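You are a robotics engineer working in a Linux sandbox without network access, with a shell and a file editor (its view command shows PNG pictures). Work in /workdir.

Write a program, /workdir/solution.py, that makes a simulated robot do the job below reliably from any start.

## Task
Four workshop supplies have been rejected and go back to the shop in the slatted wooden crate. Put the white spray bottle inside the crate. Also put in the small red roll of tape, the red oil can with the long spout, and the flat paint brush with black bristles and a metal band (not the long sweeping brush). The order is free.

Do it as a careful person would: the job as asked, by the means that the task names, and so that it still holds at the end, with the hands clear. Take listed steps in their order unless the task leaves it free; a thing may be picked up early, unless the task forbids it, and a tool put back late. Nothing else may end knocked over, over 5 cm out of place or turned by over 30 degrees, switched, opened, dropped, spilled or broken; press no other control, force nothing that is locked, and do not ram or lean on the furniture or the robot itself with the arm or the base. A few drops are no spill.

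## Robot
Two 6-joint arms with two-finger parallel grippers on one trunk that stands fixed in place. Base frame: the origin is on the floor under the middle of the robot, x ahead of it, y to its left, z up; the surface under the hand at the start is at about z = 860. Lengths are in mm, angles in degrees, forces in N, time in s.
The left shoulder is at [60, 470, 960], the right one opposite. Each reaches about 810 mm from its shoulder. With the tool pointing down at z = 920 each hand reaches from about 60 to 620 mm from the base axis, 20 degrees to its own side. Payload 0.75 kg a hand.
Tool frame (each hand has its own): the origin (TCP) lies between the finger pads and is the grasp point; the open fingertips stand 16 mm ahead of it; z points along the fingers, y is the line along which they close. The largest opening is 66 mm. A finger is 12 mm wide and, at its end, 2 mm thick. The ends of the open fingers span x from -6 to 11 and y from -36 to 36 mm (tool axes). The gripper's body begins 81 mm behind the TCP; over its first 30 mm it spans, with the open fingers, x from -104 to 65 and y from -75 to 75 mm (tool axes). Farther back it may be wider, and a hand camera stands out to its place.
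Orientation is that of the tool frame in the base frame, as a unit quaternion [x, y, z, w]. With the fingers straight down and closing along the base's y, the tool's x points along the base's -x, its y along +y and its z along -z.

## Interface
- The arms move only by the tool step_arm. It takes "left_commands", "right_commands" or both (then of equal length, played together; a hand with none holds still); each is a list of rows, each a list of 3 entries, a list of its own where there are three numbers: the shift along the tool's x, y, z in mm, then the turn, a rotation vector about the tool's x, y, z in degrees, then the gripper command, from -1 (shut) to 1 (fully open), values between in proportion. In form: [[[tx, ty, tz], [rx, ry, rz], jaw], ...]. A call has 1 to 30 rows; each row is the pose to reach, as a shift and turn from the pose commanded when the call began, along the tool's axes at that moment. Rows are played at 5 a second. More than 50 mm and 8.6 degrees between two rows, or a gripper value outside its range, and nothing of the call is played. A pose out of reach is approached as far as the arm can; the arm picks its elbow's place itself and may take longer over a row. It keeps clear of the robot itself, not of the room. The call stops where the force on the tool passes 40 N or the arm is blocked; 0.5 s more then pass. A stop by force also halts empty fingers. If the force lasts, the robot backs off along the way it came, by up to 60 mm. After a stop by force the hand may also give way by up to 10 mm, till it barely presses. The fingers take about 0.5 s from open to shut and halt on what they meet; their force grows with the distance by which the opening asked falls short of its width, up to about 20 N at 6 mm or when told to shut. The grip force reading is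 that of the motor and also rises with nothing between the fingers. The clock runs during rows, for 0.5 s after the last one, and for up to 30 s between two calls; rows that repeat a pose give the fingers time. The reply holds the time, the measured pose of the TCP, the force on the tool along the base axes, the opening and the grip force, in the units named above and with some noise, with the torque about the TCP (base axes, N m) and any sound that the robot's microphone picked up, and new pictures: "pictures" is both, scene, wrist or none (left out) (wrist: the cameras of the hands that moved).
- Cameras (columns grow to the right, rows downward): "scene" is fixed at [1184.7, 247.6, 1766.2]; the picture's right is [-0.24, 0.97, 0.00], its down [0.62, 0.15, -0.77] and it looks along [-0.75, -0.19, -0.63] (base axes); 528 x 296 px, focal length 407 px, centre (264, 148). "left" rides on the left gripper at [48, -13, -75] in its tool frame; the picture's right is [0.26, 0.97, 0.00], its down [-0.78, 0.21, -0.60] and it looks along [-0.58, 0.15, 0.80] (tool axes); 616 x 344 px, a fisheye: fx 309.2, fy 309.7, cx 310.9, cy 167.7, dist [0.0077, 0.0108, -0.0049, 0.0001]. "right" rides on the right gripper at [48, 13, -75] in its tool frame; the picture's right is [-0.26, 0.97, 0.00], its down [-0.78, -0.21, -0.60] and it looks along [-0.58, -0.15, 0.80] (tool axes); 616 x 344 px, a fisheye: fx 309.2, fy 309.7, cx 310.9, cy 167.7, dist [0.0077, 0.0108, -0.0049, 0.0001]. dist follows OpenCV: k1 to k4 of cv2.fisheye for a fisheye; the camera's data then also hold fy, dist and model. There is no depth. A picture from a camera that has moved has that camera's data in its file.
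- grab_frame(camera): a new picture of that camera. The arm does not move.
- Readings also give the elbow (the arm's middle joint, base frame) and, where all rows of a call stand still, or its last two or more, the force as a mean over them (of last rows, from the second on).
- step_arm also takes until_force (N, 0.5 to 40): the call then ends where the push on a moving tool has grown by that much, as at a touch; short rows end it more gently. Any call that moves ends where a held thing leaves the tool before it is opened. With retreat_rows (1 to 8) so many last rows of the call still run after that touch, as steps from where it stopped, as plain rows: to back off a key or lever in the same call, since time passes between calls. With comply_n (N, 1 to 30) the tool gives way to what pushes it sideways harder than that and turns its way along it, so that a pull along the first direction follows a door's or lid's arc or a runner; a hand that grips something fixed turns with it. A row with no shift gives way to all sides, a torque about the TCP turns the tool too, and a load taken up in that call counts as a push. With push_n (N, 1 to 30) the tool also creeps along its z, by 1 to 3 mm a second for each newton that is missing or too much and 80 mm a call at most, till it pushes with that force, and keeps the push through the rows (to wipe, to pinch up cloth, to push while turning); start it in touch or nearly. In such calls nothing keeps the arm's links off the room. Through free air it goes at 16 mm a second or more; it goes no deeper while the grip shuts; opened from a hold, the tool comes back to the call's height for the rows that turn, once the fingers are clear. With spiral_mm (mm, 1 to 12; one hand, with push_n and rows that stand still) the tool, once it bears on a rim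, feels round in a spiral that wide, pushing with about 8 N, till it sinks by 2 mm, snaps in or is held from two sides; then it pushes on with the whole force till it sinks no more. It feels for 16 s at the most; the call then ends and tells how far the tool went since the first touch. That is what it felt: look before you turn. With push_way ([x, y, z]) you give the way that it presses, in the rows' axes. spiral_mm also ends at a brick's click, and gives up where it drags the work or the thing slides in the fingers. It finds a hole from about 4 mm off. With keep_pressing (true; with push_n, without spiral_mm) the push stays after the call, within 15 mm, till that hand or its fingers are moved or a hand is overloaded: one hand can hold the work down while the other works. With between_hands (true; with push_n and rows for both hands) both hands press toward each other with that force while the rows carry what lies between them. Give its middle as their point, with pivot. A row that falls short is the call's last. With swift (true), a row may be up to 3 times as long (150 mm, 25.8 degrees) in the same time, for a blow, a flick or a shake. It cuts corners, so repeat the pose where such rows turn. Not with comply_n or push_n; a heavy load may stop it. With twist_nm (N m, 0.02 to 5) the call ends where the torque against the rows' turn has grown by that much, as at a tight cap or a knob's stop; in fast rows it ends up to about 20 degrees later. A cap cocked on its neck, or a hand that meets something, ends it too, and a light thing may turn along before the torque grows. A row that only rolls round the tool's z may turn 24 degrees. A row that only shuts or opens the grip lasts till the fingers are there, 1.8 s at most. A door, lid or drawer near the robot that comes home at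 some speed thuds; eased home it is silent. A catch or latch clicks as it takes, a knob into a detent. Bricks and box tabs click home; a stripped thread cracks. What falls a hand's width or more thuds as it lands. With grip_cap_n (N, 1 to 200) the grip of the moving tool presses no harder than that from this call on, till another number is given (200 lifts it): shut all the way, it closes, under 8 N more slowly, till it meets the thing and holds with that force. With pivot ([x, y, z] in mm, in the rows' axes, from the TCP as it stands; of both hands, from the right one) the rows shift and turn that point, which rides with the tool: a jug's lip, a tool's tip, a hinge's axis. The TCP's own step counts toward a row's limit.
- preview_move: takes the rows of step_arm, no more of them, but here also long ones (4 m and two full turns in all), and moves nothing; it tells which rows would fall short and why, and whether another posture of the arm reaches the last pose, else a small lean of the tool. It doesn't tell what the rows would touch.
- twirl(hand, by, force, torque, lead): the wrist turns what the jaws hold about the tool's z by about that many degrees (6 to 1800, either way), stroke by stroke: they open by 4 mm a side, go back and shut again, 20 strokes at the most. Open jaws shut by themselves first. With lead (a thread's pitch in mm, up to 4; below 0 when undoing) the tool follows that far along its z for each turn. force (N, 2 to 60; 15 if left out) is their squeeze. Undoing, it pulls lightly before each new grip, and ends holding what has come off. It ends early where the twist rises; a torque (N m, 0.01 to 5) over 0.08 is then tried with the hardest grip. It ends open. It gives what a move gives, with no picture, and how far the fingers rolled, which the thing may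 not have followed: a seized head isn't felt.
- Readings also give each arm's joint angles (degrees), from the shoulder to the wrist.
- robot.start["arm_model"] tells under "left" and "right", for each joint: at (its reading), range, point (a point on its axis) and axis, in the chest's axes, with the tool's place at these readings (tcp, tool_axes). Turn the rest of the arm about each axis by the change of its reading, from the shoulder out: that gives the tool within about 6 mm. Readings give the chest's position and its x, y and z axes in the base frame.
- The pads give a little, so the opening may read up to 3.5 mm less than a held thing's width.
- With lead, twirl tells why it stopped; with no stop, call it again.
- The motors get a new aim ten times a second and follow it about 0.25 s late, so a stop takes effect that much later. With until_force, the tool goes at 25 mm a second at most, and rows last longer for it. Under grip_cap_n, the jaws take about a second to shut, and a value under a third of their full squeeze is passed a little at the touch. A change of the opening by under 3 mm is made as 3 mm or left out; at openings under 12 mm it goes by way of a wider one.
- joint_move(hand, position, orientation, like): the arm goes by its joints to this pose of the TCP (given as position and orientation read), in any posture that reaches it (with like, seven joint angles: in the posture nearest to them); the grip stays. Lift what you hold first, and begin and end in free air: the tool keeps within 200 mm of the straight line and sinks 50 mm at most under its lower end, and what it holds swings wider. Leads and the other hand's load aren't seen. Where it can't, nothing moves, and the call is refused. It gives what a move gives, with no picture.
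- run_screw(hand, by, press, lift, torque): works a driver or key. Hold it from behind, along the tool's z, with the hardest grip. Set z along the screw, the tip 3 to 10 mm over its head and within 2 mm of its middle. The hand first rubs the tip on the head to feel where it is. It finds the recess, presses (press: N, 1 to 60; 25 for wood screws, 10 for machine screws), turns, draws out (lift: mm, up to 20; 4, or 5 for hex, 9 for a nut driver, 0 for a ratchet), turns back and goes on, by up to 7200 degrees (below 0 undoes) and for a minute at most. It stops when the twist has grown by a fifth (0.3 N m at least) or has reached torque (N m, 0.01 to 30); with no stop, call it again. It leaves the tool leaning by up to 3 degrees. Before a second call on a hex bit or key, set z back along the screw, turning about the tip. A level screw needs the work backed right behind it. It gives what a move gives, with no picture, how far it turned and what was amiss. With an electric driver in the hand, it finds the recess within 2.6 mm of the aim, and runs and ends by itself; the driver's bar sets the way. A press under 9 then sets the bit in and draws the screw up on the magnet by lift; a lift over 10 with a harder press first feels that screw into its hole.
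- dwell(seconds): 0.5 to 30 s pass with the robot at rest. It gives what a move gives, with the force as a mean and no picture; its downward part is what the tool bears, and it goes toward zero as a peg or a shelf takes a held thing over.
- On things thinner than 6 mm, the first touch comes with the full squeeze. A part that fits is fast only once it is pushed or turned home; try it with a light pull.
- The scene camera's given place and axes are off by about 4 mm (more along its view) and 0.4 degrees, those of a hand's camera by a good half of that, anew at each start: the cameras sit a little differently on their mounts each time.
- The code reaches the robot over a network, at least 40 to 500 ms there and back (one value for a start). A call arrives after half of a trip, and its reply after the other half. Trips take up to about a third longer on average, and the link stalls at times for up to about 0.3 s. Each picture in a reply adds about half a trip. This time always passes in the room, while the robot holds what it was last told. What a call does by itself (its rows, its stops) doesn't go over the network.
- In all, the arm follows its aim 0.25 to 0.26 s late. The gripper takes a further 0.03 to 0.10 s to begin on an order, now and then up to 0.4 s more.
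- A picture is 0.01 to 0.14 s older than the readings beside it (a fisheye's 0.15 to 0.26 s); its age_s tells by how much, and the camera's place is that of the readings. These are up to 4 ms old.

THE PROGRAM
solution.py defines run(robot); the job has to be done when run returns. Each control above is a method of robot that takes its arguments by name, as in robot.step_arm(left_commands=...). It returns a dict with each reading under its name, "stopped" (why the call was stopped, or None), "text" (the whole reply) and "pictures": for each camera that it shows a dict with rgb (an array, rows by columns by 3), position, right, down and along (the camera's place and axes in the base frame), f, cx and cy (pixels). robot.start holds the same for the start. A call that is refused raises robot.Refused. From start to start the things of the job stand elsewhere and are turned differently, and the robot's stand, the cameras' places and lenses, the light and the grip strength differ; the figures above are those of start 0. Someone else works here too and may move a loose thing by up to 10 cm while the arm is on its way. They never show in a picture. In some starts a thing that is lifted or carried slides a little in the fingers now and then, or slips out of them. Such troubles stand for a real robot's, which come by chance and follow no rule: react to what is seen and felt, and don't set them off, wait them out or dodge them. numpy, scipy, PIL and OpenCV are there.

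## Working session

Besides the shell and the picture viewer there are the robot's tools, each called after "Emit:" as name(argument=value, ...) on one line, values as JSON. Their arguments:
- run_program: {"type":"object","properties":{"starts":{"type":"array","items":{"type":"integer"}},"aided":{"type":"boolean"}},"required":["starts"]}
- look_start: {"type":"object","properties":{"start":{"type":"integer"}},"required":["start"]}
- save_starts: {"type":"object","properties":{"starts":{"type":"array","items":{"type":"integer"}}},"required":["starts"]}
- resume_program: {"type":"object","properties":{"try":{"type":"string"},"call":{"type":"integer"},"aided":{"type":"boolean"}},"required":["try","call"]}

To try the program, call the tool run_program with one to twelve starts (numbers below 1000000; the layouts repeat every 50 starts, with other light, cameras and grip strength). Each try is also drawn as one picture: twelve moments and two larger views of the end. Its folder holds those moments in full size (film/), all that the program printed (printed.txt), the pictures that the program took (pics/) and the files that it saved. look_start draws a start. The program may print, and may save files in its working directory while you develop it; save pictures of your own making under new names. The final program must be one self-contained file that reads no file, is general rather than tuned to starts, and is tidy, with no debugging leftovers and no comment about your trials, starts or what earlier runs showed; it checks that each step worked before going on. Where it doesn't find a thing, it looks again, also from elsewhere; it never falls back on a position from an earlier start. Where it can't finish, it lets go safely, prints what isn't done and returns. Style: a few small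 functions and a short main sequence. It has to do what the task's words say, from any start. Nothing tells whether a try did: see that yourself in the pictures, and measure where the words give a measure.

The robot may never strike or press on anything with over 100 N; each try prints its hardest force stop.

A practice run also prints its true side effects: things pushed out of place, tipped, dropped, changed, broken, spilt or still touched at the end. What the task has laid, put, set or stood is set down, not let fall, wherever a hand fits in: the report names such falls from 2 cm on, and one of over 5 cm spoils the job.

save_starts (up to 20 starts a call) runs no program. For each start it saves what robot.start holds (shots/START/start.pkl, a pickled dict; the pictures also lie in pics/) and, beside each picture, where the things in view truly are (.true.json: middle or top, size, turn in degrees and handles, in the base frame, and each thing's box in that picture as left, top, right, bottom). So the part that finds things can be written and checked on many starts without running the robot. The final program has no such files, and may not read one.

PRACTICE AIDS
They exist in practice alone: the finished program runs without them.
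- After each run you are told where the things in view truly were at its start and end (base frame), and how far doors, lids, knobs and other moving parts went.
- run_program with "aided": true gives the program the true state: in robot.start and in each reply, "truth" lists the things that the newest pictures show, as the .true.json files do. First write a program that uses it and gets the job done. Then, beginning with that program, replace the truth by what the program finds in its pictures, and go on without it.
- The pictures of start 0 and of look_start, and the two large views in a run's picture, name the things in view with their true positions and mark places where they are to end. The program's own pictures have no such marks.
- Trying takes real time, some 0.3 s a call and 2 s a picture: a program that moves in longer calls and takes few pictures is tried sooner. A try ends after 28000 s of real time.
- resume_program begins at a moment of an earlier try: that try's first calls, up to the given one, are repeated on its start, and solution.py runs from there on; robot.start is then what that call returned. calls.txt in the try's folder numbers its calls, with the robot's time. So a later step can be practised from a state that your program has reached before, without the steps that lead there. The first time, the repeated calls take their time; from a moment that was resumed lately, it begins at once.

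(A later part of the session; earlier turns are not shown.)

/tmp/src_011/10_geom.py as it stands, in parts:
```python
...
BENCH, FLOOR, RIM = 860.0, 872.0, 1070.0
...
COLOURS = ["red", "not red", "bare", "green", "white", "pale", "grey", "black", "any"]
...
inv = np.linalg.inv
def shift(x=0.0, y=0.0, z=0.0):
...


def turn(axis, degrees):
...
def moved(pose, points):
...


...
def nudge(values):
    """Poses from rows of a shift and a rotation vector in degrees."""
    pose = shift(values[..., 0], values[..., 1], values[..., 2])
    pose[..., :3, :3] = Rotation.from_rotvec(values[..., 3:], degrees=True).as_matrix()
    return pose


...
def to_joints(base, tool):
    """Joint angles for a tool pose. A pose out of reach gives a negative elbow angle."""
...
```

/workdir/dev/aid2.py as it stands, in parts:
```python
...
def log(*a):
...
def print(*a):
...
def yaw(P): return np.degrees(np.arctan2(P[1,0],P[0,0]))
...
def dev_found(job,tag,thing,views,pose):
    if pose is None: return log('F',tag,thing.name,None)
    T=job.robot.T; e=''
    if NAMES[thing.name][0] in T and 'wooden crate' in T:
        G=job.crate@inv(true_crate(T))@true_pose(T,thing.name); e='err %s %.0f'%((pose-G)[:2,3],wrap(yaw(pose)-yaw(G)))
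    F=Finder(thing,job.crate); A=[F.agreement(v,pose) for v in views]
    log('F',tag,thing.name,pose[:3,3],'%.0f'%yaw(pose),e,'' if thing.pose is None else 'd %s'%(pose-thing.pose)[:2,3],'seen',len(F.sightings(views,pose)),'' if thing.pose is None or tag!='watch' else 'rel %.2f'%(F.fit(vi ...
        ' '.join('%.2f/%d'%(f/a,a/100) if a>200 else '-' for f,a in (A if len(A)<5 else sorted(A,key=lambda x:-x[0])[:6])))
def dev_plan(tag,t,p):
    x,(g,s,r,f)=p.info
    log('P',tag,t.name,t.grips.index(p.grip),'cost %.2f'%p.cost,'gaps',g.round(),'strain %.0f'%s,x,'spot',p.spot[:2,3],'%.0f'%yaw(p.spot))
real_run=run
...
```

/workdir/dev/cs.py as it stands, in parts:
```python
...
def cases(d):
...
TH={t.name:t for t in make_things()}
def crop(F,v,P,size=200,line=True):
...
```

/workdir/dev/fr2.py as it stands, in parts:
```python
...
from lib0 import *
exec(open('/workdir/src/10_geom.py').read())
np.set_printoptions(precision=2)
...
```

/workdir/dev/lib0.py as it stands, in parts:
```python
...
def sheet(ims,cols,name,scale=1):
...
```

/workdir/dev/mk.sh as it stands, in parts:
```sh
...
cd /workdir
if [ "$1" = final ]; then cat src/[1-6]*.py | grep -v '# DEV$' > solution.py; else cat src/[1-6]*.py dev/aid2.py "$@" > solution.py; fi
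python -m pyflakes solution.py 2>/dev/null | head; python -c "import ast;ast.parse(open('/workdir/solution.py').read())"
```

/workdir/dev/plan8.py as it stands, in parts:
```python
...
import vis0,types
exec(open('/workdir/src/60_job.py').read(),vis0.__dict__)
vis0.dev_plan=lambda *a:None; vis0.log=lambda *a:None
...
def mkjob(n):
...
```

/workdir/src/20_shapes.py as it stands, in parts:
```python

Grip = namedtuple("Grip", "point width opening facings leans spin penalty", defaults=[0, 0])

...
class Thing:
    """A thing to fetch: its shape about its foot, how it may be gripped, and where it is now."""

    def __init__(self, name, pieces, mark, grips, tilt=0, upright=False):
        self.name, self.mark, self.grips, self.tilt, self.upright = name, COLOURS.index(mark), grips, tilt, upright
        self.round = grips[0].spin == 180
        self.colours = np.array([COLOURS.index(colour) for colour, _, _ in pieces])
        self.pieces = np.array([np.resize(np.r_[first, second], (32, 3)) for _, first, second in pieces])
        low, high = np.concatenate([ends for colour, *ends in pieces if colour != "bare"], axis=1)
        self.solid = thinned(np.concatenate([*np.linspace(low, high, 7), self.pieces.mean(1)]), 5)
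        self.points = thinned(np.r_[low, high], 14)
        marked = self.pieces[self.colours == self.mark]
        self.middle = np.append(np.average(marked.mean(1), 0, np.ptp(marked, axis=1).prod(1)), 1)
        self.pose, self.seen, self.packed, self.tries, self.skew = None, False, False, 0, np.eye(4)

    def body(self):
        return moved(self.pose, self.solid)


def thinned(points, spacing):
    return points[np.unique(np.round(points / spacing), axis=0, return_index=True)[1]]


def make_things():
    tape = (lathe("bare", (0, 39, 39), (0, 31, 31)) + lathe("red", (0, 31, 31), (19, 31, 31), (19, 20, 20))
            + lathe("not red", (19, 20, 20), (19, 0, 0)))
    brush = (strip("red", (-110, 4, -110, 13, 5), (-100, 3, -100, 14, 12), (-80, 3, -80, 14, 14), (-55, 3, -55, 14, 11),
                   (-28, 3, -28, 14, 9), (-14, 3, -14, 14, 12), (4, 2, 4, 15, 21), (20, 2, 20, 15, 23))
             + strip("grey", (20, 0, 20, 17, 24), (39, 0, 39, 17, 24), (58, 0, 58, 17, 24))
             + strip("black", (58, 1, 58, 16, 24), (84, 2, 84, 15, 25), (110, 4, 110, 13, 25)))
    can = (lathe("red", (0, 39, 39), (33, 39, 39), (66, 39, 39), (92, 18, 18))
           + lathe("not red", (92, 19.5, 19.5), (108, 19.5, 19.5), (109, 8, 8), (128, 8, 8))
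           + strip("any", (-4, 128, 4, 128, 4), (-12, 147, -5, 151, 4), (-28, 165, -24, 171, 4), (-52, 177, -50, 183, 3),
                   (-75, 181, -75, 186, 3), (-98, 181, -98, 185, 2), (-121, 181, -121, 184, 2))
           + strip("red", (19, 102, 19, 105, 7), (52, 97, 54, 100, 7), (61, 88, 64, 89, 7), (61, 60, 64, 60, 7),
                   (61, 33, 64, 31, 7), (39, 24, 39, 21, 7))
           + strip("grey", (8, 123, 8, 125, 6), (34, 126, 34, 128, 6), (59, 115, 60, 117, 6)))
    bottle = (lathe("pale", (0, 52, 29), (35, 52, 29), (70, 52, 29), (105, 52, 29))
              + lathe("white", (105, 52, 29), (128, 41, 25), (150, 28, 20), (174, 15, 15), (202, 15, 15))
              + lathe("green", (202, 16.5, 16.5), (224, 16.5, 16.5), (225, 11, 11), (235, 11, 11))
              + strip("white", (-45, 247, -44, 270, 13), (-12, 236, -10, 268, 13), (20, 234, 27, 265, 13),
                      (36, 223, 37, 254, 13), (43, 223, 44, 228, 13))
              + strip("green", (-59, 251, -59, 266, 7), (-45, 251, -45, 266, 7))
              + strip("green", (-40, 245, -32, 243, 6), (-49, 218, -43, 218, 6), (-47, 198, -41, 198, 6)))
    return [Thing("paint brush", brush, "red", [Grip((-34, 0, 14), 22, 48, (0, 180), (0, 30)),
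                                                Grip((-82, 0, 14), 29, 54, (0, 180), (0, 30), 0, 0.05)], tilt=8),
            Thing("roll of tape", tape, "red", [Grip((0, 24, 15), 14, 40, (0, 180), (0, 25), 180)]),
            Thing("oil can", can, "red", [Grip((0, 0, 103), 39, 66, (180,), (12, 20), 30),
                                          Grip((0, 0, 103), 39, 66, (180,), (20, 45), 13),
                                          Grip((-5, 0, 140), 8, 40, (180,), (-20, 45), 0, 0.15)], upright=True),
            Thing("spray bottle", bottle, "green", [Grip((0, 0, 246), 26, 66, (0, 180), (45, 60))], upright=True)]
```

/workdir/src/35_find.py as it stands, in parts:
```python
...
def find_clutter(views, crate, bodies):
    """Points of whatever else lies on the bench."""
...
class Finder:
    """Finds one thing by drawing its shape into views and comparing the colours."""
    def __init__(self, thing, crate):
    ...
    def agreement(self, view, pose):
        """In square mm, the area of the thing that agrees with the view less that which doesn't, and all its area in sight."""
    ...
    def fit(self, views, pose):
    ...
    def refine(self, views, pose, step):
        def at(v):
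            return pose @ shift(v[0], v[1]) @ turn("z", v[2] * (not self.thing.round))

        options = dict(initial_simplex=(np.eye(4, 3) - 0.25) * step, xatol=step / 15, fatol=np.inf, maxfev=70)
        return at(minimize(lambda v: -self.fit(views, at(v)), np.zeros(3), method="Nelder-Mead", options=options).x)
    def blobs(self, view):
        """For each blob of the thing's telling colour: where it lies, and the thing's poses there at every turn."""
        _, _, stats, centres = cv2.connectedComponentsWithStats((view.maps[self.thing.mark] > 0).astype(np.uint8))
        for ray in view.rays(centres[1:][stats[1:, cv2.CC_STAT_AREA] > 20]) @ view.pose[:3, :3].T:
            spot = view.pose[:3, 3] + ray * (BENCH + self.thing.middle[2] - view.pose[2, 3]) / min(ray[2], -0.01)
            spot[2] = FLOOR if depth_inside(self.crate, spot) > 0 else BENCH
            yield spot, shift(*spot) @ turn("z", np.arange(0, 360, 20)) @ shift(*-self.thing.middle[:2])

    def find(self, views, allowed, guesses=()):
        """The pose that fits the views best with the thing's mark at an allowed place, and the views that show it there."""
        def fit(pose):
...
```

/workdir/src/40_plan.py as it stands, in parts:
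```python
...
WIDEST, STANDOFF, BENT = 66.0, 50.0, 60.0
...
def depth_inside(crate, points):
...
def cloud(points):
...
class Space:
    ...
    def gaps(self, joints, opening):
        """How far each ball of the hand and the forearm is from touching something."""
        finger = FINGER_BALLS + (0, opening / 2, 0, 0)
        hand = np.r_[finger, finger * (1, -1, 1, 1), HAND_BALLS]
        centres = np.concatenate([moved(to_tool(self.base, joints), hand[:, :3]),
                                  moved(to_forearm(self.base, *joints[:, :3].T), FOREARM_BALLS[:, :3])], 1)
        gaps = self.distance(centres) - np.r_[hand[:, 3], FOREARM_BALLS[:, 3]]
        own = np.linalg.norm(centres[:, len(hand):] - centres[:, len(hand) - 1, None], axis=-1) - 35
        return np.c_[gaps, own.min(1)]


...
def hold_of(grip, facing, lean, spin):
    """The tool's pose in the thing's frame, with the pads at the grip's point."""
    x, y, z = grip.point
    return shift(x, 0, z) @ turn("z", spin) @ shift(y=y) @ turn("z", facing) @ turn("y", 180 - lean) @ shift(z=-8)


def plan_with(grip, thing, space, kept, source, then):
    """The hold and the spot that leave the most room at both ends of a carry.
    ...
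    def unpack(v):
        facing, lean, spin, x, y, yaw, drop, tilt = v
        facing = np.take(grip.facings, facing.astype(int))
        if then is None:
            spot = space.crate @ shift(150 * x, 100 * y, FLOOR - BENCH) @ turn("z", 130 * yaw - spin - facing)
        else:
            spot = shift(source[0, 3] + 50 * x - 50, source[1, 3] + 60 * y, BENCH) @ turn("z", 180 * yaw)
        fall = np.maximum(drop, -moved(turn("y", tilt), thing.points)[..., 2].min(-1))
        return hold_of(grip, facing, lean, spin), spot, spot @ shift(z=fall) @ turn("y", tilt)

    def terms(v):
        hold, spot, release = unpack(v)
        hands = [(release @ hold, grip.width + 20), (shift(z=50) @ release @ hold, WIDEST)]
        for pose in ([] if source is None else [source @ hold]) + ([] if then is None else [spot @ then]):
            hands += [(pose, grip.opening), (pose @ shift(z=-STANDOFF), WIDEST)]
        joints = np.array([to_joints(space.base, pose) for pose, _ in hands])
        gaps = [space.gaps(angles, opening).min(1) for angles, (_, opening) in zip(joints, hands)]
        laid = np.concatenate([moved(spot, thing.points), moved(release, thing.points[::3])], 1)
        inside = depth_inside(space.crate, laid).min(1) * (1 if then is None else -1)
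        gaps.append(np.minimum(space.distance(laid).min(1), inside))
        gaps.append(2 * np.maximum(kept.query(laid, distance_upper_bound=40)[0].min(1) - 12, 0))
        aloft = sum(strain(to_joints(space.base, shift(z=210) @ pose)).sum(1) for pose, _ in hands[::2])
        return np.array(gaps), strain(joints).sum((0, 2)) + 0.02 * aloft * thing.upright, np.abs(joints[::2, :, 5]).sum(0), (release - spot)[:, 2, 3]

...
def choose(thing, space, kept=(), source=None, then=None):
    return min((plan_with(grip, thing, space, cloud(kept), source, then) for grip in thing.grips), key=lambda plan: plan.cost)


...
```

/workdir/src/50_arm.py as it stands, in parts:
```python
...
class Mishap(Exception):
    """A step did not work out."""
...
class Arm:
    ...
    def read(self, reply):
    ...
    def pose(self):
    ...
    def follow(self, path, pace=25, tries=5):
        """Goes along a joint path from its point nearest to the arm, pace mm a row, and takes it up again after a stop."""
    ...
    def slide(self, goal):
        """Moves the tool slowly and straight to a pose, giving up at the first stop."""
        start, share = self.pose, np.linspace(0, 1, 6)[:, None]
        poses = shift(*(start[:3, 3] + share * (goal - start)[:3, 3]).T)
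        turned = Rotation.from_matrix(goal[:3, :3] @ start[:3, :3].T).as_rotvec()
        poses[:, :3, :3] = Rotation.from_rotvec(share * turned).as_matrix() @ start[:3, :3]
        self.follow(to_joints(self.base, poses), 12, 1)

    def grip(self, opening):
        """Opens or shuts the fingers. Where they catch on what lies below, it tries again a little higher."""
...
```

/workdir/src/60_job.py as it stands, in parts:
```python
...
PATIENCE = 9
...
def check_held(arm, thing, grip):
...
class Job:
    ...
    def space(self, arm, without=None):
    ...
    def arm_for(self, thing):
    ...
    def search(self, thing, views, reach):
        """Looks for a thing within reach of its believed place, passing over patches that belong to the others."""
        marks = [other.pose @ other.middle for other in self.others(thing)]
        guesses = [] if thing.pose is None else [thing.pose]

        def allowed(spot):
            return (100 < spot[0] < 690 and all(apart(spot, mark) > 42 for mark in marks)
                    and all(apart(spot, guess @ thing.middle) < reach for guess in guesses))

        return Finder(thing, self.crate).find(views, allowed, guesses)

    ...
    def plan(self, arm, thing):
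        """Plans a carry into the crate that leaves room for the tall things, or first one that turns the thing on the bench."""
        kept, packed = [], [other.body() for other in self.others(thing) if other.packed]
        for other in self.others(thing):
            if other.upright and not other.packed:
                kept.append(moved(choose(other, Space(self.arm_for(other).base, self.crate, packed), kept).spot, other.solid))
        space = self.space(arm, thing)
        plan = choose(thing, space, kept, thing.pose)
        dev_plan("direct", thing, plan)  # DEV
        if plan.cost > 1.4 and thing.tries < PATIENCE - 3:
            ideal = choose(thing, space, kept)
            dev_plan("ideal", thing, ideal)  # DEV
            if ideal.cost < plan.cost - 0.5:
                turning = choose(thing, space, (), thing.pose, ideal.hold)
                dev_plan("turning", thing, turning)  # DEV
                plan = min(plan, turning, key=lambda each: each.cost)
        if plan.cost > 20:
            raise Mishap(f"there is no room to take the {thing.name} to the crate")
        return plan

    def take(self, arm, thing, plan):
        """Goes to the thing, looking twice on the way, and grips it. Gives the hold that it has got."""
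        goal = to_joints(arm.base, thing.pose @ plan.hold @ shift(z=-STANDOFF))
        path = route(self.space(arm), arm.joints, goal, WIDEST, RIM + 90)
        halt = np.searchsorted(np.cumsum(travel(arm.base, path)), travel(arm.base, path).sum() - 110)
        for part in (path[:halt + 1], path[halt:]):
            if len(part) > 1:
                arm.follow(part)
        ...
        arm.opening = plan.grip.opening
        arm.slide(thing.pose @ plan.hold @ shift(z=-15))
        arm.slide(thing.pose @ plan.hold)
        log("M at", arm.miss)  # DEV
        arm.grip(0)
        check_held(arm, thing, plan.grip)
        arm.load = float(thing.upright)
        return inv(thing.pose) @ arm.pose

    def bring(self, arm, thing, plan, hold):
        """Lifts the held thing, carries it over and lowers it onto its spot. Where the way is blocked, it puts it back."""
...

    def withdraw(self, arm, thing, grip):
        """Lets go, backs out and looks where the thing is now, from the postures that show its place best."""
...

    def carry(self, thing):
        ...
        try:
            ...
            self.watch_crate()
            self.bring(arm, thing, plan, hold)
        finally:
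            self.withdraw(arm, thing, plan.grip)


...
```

```bash
cd /workdir && cat dev/lib0.py | head -70; cat dev/vis0.py; ls runs
```

```text
import pickle, json, numpy as np, cv2
def load(n):
    return pickle.load(open(f'/workdir/shots/{n}/start.pkl','rb'))
def truth(n):
    T={}
    for c in ('scene','left','right'):
        for t in json.load(open(f'/workdir/shots/{n}/pics/000_{c}.true.json'))['things']:
            T.setdefault(t['name'],t)
    return T
def sheet(ims,cols,name,scale=1):
    h=max(i.shape[0] for i in ims); w=max(i.shape[1] for i in ims)
    rows=(len(ims)+cols-1)//cols
    S=np.zeros((rows*h,cols*w,3),np.uint8)
    for k,i in enumerate(ims):
        S[k//cols*h:k//cols*h+i.shape[0],k%cols*w:k%cols*w+i.shape[1]]=i
    if scale!=1: S=cv2.resize(S,None,fx=scale,fy=scale,interpolation=cv2.INTER_CUBIC)
    cv2.imwrite(f'/workdir/view/{name}.png',S[...,::-1])
from scipy.spatial.transform import Rotation as Rot
np.set_printoptions(precision=1, suppress=True, linewidth=200)
def axes(p): return np.array([p['right'],p['down'],p['along']],float)
def proj(p,X):
    c=(np.asarray(X,float)-p['position'])@axes(p).T
    if 'dist' in p:
        r=np.hypot(c[...,0],c[...,1]); th=np.arctan2(r,c[...,2]); k=p['dist']
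        td=th*(1+k[0]*th**2+k[1]*th**4+k[2]*th**6+k[3]*th**8); s=td/np.maximum(r,1e-9)
        return np.stack([p['cx']+p['f']*s*c[...,0],p['cy']+p['fy']*s*c[...,1]],-1)
    return np.stack([p['cx']+p['f']*c[...,0]/c[...,2],p['cy']+p['f']*c[...,1]/c[...,2]],-1)
def rays(p,uv):
    uv=np.asarray(uv,float)
    x=(uv[...,0]-p['cx'])/p['f']; y=(uv[...,1]-p['cy'])/p.get('fy',p['f'])
    if 'dist' in p:
        td=np.hypot(x,y); th=td.copy(); k=p['dist']
        for _ in range(6): th=td/(1+k[0]*th**2+k[1]*th**4+k[2]*th**6+k[3]*th**8)
        s=np.sin(th)/np.maximum(td,1e-9); d=np.stack([x*s,y*s,np.cos(th)],-1)
    else:
        d=np.stack([x,y,np.ones_like(x)],-1); d/=np.linalg.norm(d,axis=-1,keepdims=True)
    return d@axes(p)
def onz(p,uv,z):
    d=rays(p,uv); return p['position']+d*((z-p['position'][2])/d[...,2])[...,None]
def rz(a): return Rot.from_euler('z',a,degrees=True).as_matrix()
def box_edges(t,n=30):
    c=np.array(t['centre']); s=np.array(t['size'])/2; E=[]
    for a in range(3):
        for i in (-1,1):
            for j in (-1,1):
                v=np.zeros((n,3)); v[:,a]=np.linspace(-1,1,n); v[:,(a+1)%3]=i; v[:,(a+2)%3]=j
                E.append(c+(v*s)@rz(t['yaw']).T)
    return E
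def draw(im,p,E,col=(0,255,0),sc=1):
    for e in E:
        ok=((e-p['position'])@p['along'])>0
        u=proj(p,e[ok])
        if len(u)>1: cv2.polylines(im,[np.int32((u*sc+(sc-1)/2)*16)],False,col,1,cv2.LINE_AA,4)
def ortho(p,z,x0,x1,y0,y1,res=1.0):
    X,Y=np.meshgrid(np.arange(x1,x0,-res),np.arange(y1,y0,-res),indexing='ij')
    u=proj(p,np.stack([X,Y,np.full_like(X,z,dtype=float)],-1)).astype(np.float32)
    return cv2.remap(p['rgb'],u[...,0],u[...,1],cv2.INTER_CUBIC)
def plane_view(p,o,a,b,ra,rb,res=.4,grid=10):
    A,B=np.meshgrid(np.arange(ra[0],ra[1],res),np.arange(rb[1],rb[0],-res))
    X=np.array(o)+A[...,None]*np.array(a)+B[...,None]*np.array(b)
    u=proj(p,X).astype(np.float32)
    im=cv2.remap(p['rgb'],u[...,0],u[...,1],cv2.INTER_CUBIC)
    im=(255*(im/255.)**.7).astype(np.uint8); ov=im.copy()
    for v in range(-400,401,grid):
        c=(0,255,255) if v%50==0 else (120,160,255)
        x=int((v-ra[0])/res); y=int((rb[1]-v)/res)
        cv2.line(ov,(x,0),(x,9999),c); cv2.line(ov,(0,y),(9999,y),c)
    im=cv2.addWeighted(im,.72,ov,.28,0)
    for v in range(-400,401,50):
        cv2.putText(im,str(v),(int((v-ra[0])/res)-8,12),0,.45,(255,255,0),1); cv2.putText(im,str(v),(0,int((rb[1]-v)/res)+4),0,.45,(255,255,0),1)
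import sys,time,glob,re; sys.path.insert(0,'/workdir/dev')
import lib0; from lib0 import load,sheet
for f in sorted(glob.glob('/workdir/src/[1-5]*.py')): exec(compile(open(f).read(),f,'exec'))
exec(open('/workdir/dev/aid.py').read())
Arm.anchor=lambda s: None
class Run:
    """views of an aided run, tagged by the log"""
    def __init__(s,d):
        s.n=int(d.split('start')[-1]); s.start=load(s.n); s.L=pickle.load(open(d+'/log.pkl','rb')); s.d=d
        s.arms={k:Arm(s,k) for k in SHOULDERS}; s.V=[]; T=dict(lib0.truth(s.n)); s.T0=None
        lines=open(d+'/log.txt').read().split('\n'); cur=None; name=None
        for l in lines:
            m=re.match(r'   #(\d+) grab_frame',l)
            if l.startswith('P '): name=[k for k in NAMES if k in l][0]
            if m:
                _,kw,r=s.L[int(m[1])-1]; cam=kw['camera']; T=dict(T); T.update({t['name']:t for t in r.get('truth',[])})
                cur=View(r['pictures'][cam],s.arms.get(cam)); cur.T=T; cur.cam=cam; cur.name=name; cur.all=r.get('truth',[])
            elif cur and l.startswith('M '): cur.tag=l.split()[1]; s.V.append(cur); cur=None
    def tour(s,side):
        V=[v for v in s.V if v.tag=='tour' and v.cam==side]
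        return [V[i] for i in (0,1,2,3,7,6,15,14,13,12,18)] if len(V)>20 else V
    def cal(s):
        import os
        f=s.d+'/cal2.pkl'
        if not os.path.exists(f):
            for k,a in s.arms.items():
                X=calibrate(a,s.tour(k)); sc,C=find_crate(s.tour(k),X); a.base=true_crate(s.tour(k)[0].T)@inv(C)@a.stand
            pickle.dump({k:(a.offsets,a.seat,a.base) for k,a in s.arms.items()},open(f,'wb'))
        for k,v in pickle.load(open(f,'rb')).items(): s.arms[k].offsets,s.arms[k].seat,s.arms[k].base=v
        for v in s.V:
            if v.arm: v.place()
        return s
def runs(*tags): return [d for t in tags for d in sorted(glob.glob('/workdir/runs/%s_*'%t),key=lambda d:int(d.split('start')[-1]))]
def yaw(P): return np.degrees(np.arctan2(P[1,0],P[0,0]))
def wrap(a): return (a+180)%360-180
003_start0
004_start0
004_start1
004_start12
005_start0
006_start1
006_start13
006_start19
006_start2
006_start5
006_start8
007_start10
007_start11
007_start17
007_start3
007_start4
007_start6
007_start7
007_start9
009_start17
009_start3
009_start6
009_start9
010_start11
010_start25
011_start0
011_start12
011_start14
011_start17
011_start27
011_start34
012_start12
013_start0
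013_start12
013_start22
013_start26
013_start34
013_start5
```

```bash
cd /workdir && cp -r src /tmp/src_013b && python - <<'E'
import re
def sub(f,a,b,n=1):
    s=open(f).read(); assert s.count(a)>=1,(f,a); open(f,'w').write(s.replace(a,b) if n==0 else s.replace(a,b,n))
g='src/10_geom.py'
sub(g,'''    pose[..., :3, :3] = Rotation.from_rotvec(values[..., 3:], degrees=True).as_matrix()
    return pose
''','''    turns = Rotation.from_rotvec(values[..., 3:].reshape(-1, 3), degrees=True)
    pose[..., :3, :3] = turns.as_matrix().reshape(pose[..., :3, :3].shape)
    return pose


def between(start, goal, count):
    """Poses that shift and turn evenly from one pose to another."""
    step = inv(start) @ goal
    values = np.concatenate([step[..., :3, 3], Rotation.from_matrix(step[..., :3, :3]).as_rotvec(degrees=True)], -1)
    return start @ nudge(np.linspace(0, values, count))


def toppled(pose):
    return pose is not None and pose[2, 2] < 0.7
''')
s='src/20_shapes.py'
sub(s,'''Grip = namedtuple("Grip", "point width opening facings leans spin penalty", defaults=[0, 0])''',
'''Grip = namedtuple("Grip", "point width opening facings leans spin penalty slant", defaults=[0, 0, 0])''')
sub(s,'''    def __init__(self, name, pieces, mark, grips, tilt=0, upright=False):
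        self.name, self.mark, self.grips, self.tilt, self.upright = name, COLOURS.index(mark), grips, tilt, upright
        self.round = grips[0].spin == 180
''','''    def __init__(self, name, pieces, mark, grips, side_grips=(), tilt=0):
        self.name, self.mark, self.grips, self.side_grips = name, COLOURS.index(mark), grips, side_grips
        self.tilt, self.tall, self.round = tilt, bool(side_grips), grips[0].spin == 180
''')
sub(s,'''        return moved(self.pose, self.solid)
''','''        return moved(self.pose, self.solid)

    def rests(self):
        """The ways it may rest on a level surface: a tall thing that has been handled may have toppled."""
        sides = (90, -90) if self.tall and self.tries else ()
        return [np.eye(4)] + [shift(z=self.solid[:, 1].max()) @ turn("x", side) for side in sides]
''')
sub(s,'''    return [Thing("paint brush",''','''    sideways = (55, 100), (-100, -55)
    return [Thing("paint brush",''')
sub(s,'''(-20, 45), 0, 0.15)], upright=True),''','''(-20, 45), 0, 0.15)],
                  [Grip((-6, 0, 144), 8, 40, (90, 270), leans, 25, slant=-23) for leans in sideways]),''')
sub(s,'''(45, 60))], upright=True)]''','''(45, 60))],
                  [Grip((0, 0, 188), 30, 56, (90, 270), leans, 10) for leans in sideways])]''')
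f='src/35_find.py'
sub(f,'''            return pose @ shift(v[0], v[1]) @ turn("z", v[2] * (not self.thing.round))

''','''            return shift(x + v[0], y + v[1]) @ turn("z", v[2] * (not self.thing.round)) @ shift(-x, -y) @ pose

        x, y, _, _ = pose @ (self.thing.middle * (0, 0, 1, 1))
''')
sub(f,'''            spot = view.pose[:3, 3] + ray * (BENCH + self.thing.middle[2] - view.pose[2, 3]) / min(ray[2], -0.01)
            spot[2] = FLOOR if depth_inside(self.crate, spot) > 0 else BENCH
            yield spot, shift(*spot) @ turn("z", np.arange(0, 360, 20)) @ shift(*-self.thing.middle[:2])
''','''            for rest in self.thing.rests():
                x, y, height, _ = rest @ self.thing.middle
                spot = view.pose[:3, 3] + ray * (BENCH + height - view.pose[2, 3]) / min(ray[2], -0.01)
                spot[2] = FLOOR if depth_inside(self.crate, spot) > 0 else BENCH
                yield spot, shift(*spot) @ turn("z", np.arange(0, 360, 20)) @ shift(-x, -y) @ rest
''')
p='src/40_plan.py'
sub(p,'''        return np.c_[gaps, own.min(1)]''','''        return np.c_[gaps, own.min(1), centres[:, 2 * len(finger):, 2].min(1) - BENCH - 30]''')
sub(p,'''    return shift(x, 0, z) @ turn("z", spin) @ shift(y=y) @ turn("z", facing) @ turn("y", 180 - lean) @ shift(z=-8)
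''','''    pads = shift(x, 0, z) @ turn("y", grip.slant) @ turn("z", spin) @ shift(y=y)
    return pads @ turn("z", facing) @ turn("y", 180 - lean) @ shift(z=-8)


def rising(thing, spot, count):
    """Poses of a toppled thing as it is raised on its bottom edge until it stands on a spot."""
    poses = between(thing.pose, spot, count)
    return shift(z=BENCH - moved(poses, thing.points)[..., 2].min(-1)) @ poses
''')
sub(p,'''            spot = shift(source[0, 3] + 50 * x - 50, source[1, 3] + 60 * y, BENCH) @ turn("z", 180 * yaw)
''','''            x, y = (160 * x, 160 * y) if toppled(source) else (50 * x - 50, 60 * y)
            spot = shift(source[0, 3] + x, source[1, 3] + y, BENCH) @ turn("z", 180 * yaw)
''')
sub(p,'''        joints = np.array([to_joints(space.base, pose) for pose, _ in hands])
        gaps = [space.gaps(angles, opening).min(1) for angles, (_, opening) in zip(joints, hands)]
        laid = np.concatenate([moved(spot, thing.points), moved(release, thing.points[::3])], 1)
''','''        way = rising(thing, spot, 6)[1:-1] if toppled(source) else []
        hands += [(pose @ hold, grip.width) for pose in way]
        joints = np.array([to_joints(space.base, pose) for pose, _ in hands])
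        gaps = [space.gaps(angles, opening).min(1) for angles, (_, opening) in zip(joints, hands)]
        laid = np.concatenate([moved(spot, thing.points)] + [moved(pose, thing.points[::3]) for pose in [release, *way]], 1)
''')
sub(p,'''    return min((plan_with(grip, thing, space, cloud(kept), source, then) for grip in thing.grips), key=lambda plan: plan.cost)''',
'''    grips = thing.side_grips if toppled(source) else thing.grips
    return min((plan_with(grip, thing, space, cloud(kept), source, then) for grip in grips), key=lambda plan: plan.cost)''')
sub(p,'thing.upright','thing.tall',0)
a='src/50_arm.py'
sub(a,'''        start, share = self.pose, np.linspace(0, 1, 6)[:, None]
        poses = shift(*(start[:3, 3] + share * (goal - start)[:3, 3]).T)
        turned = Rotation.from_matrix(goal[:3, :3] @ start[:3, :3].T).as_rotvec()
        poses[:, :3, :3] = Rotation.from_rotvec(share * turned).as_matrix() @ start[:3, :3]
        self.follow(to_joints(self.base, poses), 12, 1)
''','''        self.follow(to_joints(self.base, between(self.pose, goal, 6)), 12, 1)
''')
j='src/60_job.py'
sub(j,'thing.upright','thing.tall',0); sub(j,'other.upright','other.tall',0)
sub(j,'if not thing.tall and fit >','if (toppled(thing.pose) or not thing.tall) and fit >')
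sub(j,'''        plan = choose(thing, space, kept, thing.pose)
        dev_plan("direct", thing, plan)  # DEV
        if plan.cost > 1.4 and thing.tries < PATIENCE - 3:
            ideal = choose(thing, space, kept)
            dev_plan("ideal", thing, ideal)  # DEV
            if ideal.cost < plan.cost - 0.5:
                turning = choose(thing, space, (), thing.pose, ideal.hold)
                dev_plan("turning", thing, turning)  # DEV
                plan = min(plan, turning, key=lambda each: each.cost)
        if plan.cost > 20:
            raise Mishap(f"there is no room to take the {thing.name} to the crate")
        return plan
''','''        plans = [] if toppled(thing.pose) else [choose(thing, space, kept, thing.pose)]
        if not plans or plans[0].cost > 1.4 and thing.tries < PATIENCE - 3:
            ideal = choose(thing, space, kept)
            dev_plan("ideal", thing, ideal)  # DEV
            if not plans or ideal.cost < plans[0].cost - 0.5:
                plans.append(choose(thing, space, (), thing.pose, ideal.hold))
        [dev_plan("plan", thing, plan) for plan in plans]  # DEV
        plan = min(plans, key=lambda plan: plan.cost)
        if plan.cost > 20:
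            raise Mishap(f"there is no room to take the {thing.name} to the crate")
        return plan
''')
sub(j,'''        arm.slide(thing.pose @ plan.hold @ shift(z=-15))
        arm.slide(thing.pose @ plan.hold)
        log("M at", arm.miss)  # DEV
''','''        try:
            arm.slide(thing.pose @ plan.hold @ shift(z=-15))
            arm.slide(thing.pose @ plan.hold)
        except Stopped:
            self.clutter = np.r_[self.clutter, moved(arm.pose, np.array([(0, side * arm.opening / 2, 22) for side in (1, -1)]))]
            raise
        log("M at", arm.miss)  # DEV
''')
sub(j,'''    def withdraw(self''','''    def stand_up(self, arm, thing, plan, hold):
        """Raises a toppled thing until it stands on its spot, and backs out from under its top."""
        arm.follow(to_joints(arm.base, rising(thing, plan.spot, 16) @ hold), 15)
        check_held(arm, thing, plan.grip)
        thing.pose, arm.load = plan.spot, 0.0
        arm.grip(plan.grip.opening)
        arm.slide(arm.pose @ shift(z=-STANDOFF - 15))

    def withdraw(self''')
sub(j,'''            self.bring(arm, thing, plan, hold)
''','''            (self.stand_up if toppled(thing.pose) else self.bring)(arm, thing, plan, hold)
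''')
sub('dev/aid2.py','t.grips.index(p.grip)','[*t.grips,*t.side_grips].index(p.grip)')
sub('dev/aid2.py',"""pose[:3,3],'%.0f'%yaw(pose),e,""","""pose[:3,3],'%.0f'%yaw(pose),'LYING z%s x%s'%((100*pose[:3,2]).round(),(100*pose[:3,0]).round()) if toppled(pose) else e,""")
E
cat > dev/l1.py <<'E'
from cs import *
ims=[]
for d,name,call in (('013_start12','spray bottle',226),('013_start22','oil can',381)):
    C=[c for c in cases('/workdir/runs/'+d) if c['name']==name and c['call']>call and c['tag']=='locate']
    for c in C[:2]+[c for c in C if len(c['views'])>10][:1]:
        t=TH[name]; t.tries=1; F=Finder(t,c['crate']); t0=time.time()
        P,S=F.find(c['views'],lambda s:100<s[0]<690,[c['believed']])
        print(d,c['call'],len(c['views']),len(S),P[:3,3],P[:3,2]*100,P[:3,0]*100,F.fit(c['views'],P),'%.1fs'%(time.time()-t0))
        V=sorted(c['views'],key=lambda v:-F.agreement(v,P)[1])[:6]
        row=[crop(F,v,P) for v in V]; row=[r for r in row if r is not None]; ims+=row+[np.zeros((200,200,3),np.uint8)]*(6-len(row))
sheet(ims,6,'l1')
E
cd dev && OMP_NUM_THREADS=1 python l1.py
```

```text
013_start12 244 5 4 [ 351.4 -281.   889. ] [   2.9 -100.     0. ] [-100.    -2.9    0. ] 20698.543702463165 1.4s
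013_start12 314 23 9 [ 355.1 -281.6  889. ] [   1.8 -100.     0. ] [-100.    -1.8    0. ] 58920.2616010151 10.8s
013_start12 314 23 9 [ 355.1 -281.6  889. ] [   1.8 -100.     0. ] [-100.    -1.8    0. ] 58920.2616010151 10.4s
013_start22 399 5 3 [352.9 160.2 899. ] [-96.7 -25.6   0. ] [  4.4 -16.8  98.5] 24425.934146029966 0.9s
013_start22 470 23 10 [351.7 162.1 899. ] [-95.7 -28.9   0. ] [  5.  -16.6  98.5] 67545.74475765301 4.4s
013_start22 470 23 10 [351.7 162.1 899. ] [-95.7 -28.9   0. ] [  5.  -16.6  98.5] 67545.74475765301 4.0s
```

View /workdir/view/l1.png

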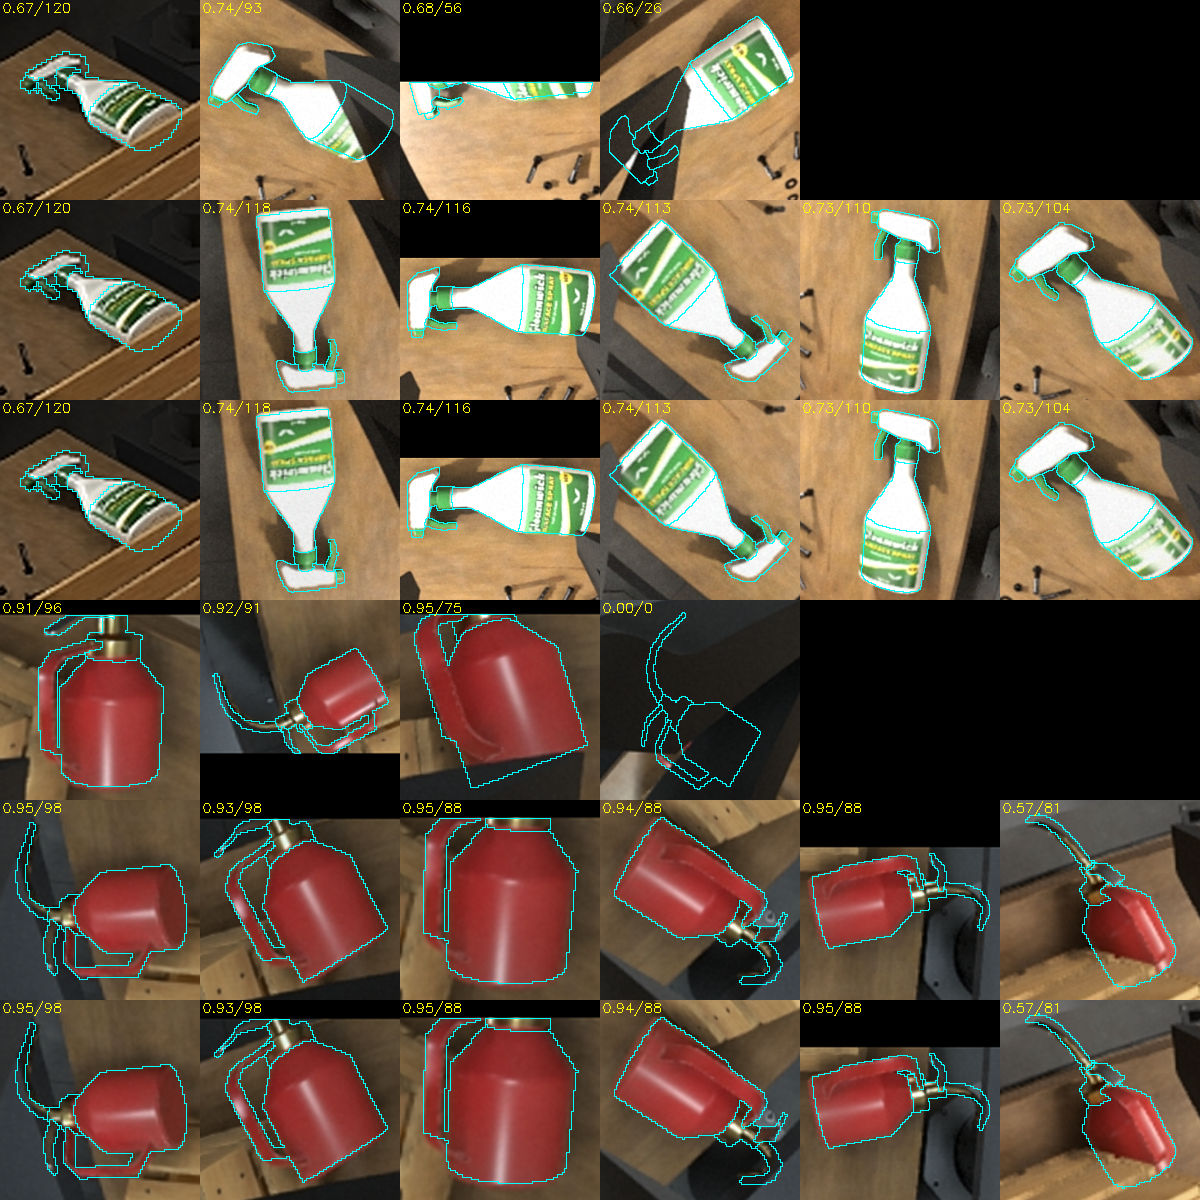

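```bash
cd /workdir && python - <<'E'
def sub(f,a,b,n=1):
    s=open(f).read(); assert s.count(a)>=1,(f,a); open(f,'w').write(s.replace(a,b) if n==0 else s.replace(a,b,n))
sub('src/20_shapes.py','8, 40, (90, 270), leans, 25, slant=-23)','8, 40, (0,), leans, 180, slant=-23)')
E
cat > dev/l2.py <<'E'
from cs import *
from plan8 import mkjob
def show(tag,t,p):
    x,(g,s,r,f)=p.info
    print(' ',tag,t.name,[*t.grips,*t.side_grips].index(p.grip),'cost %.2f'%p.cost,'gaps',g.round(),'strain %.0f'%s,x,'spot',p.spot[:2,3],'%.0f'%yaw(p.spot),flush=True)
import vis0; vis0.dev_plan=show
for d,name,call in (('013_start12','spray bottle',226),('013_start22','oil can',381)):
    C=cases('/workdir/runs/'+d); c=[c for c in C if c['name']==name and c['call']>call and len(c['views'])>10][0]
    j=mkjob(int(d.split('start')[1])); j.crate=c['crate']
    for t in j.things:
        t.tries=int(t.name==name); t.pose,_=Finder(t,j.crate).find(c['views'],lambda s:100<s[0]<690,[c['true'][t.name]]) if t.name==name else (c['true'][t.name],0)
        t.packed=depth_inside(j.crate,t.pose[:3,3])>0
    j.clutter=find_clutter(c['views'][:-1],j.crate,[t.body() for t in j.things])
    t=[t for t in j.things if t.name==name][0]; a=j.arm_for(t); t0=time.time(); print(d,j.crate[:2,3],yaw(j.crate),a.side)
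    try:
        p=j.plan(a,t); print(to_joints(a.base,rising(t,p.spot,8)@p.hold),time.time()-t0)
    except Exception as e: print(repr(e))
    pickle.dump((j.crate,j.clutter,{t.name:t.pose for t in j.things}),open('/tmp/ly_%s.pkl'%d,'wb'))
E
cd dev && OMP_NUM_THREADS=1 python l2.py
```

```text
013_start12 [513.  37.] -3.973159773767315 right
  ideal spray bottle 0 cost 0.51 gaps [31. 81. 19. inf] strain 2 [ 1.4 60.   0.   0.5 -0.9  0.2  0.   0. ] spot [578.9 -56.2] -154
  plan spray bottle 2 cost 0.03 gaps [ 64.  84.  90.  88.  95.  96.  90.  89.  88.  87. 202.  inf] strain 0 [  1.9 -94.8   0.3   0.3  -0.9  -1.    0.    0. ] spot [ 410.2 -430.9] -174
[[  3.4   9.  114.6  -5.7  56.5 -84.4]
 [  8.8   7.3 109.4 -19.3  65.9 -74.5]
 [ 14.8   8.  104.8 -31.1  75.5 -67.3]
 [ 21.   10.5 100.9 -41.5  84.9 -62. ]
 [ 26.5  14.6  98.  -50.9  93.7 -58. ]
 [ 31.2  19.9  96.1 -59.4 101.9 -54.9]
 [ 34.7  26.4  94.7 -67.2 109.5 -52.3]
 [ 36.9  33.9  93.8 -74.4 116.6 -49.9]] 5.208154916763306
013_start22 [517.2 -40. ] 0.13649176504542848 left
  ideal oil can 1 cost 0.50 gaps [23. 28. 30. 37.] strain 1 [ 0.4 44.9  0.9 -0.1  0.2 -0.1  0.   0. ] spot [508.4 -17.2] 164
  plan oil can 4 cost 0.96 gaps [89. 88. 14. 42. 60. 54. 72. 36. 49. 86. 10. inf] strain 1 [  0.4 -62.7  24.9   0.5   0.5   0.2   0.    0. ] spot [434.1 247.3] 35
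[[ -91.6   15.3  105.3   56.4   70.4 -130.5]
 [ -84.1   11.5  106.3   47.2   60.9 -127.2]
 [ -73.9    8.7  107.8   34.9   50.8 -119. ]
 [ -61.2    5.1  104.4   14.5   49.7 -100.1]
 [ -47.3    5.5   99.6   -6.1   54.1  -81.7]
 [ -33.7    9.8   93.5  -22.4   63.1  -68.7]
 [ -22.1   17.4   86.   -33.8   74.   -61.9]
 [ -12.7   27.3   77.1  -42.2   85.   -60. ]] 10.450037956237793
```

```bash
cd /workdir && python - <<'E'
import cv2
im=cv2.imread('shots/22/pics/000_scene.png'); im=(255*(im/255.)**.6).astype('uint8')
cv2.imwrite('view/sc.png',cv2.resize(im,None,fx=2.4,fy=2.4,interpolation=cv2.INTER_CUBIC))
E
```

```text
(no output)
```

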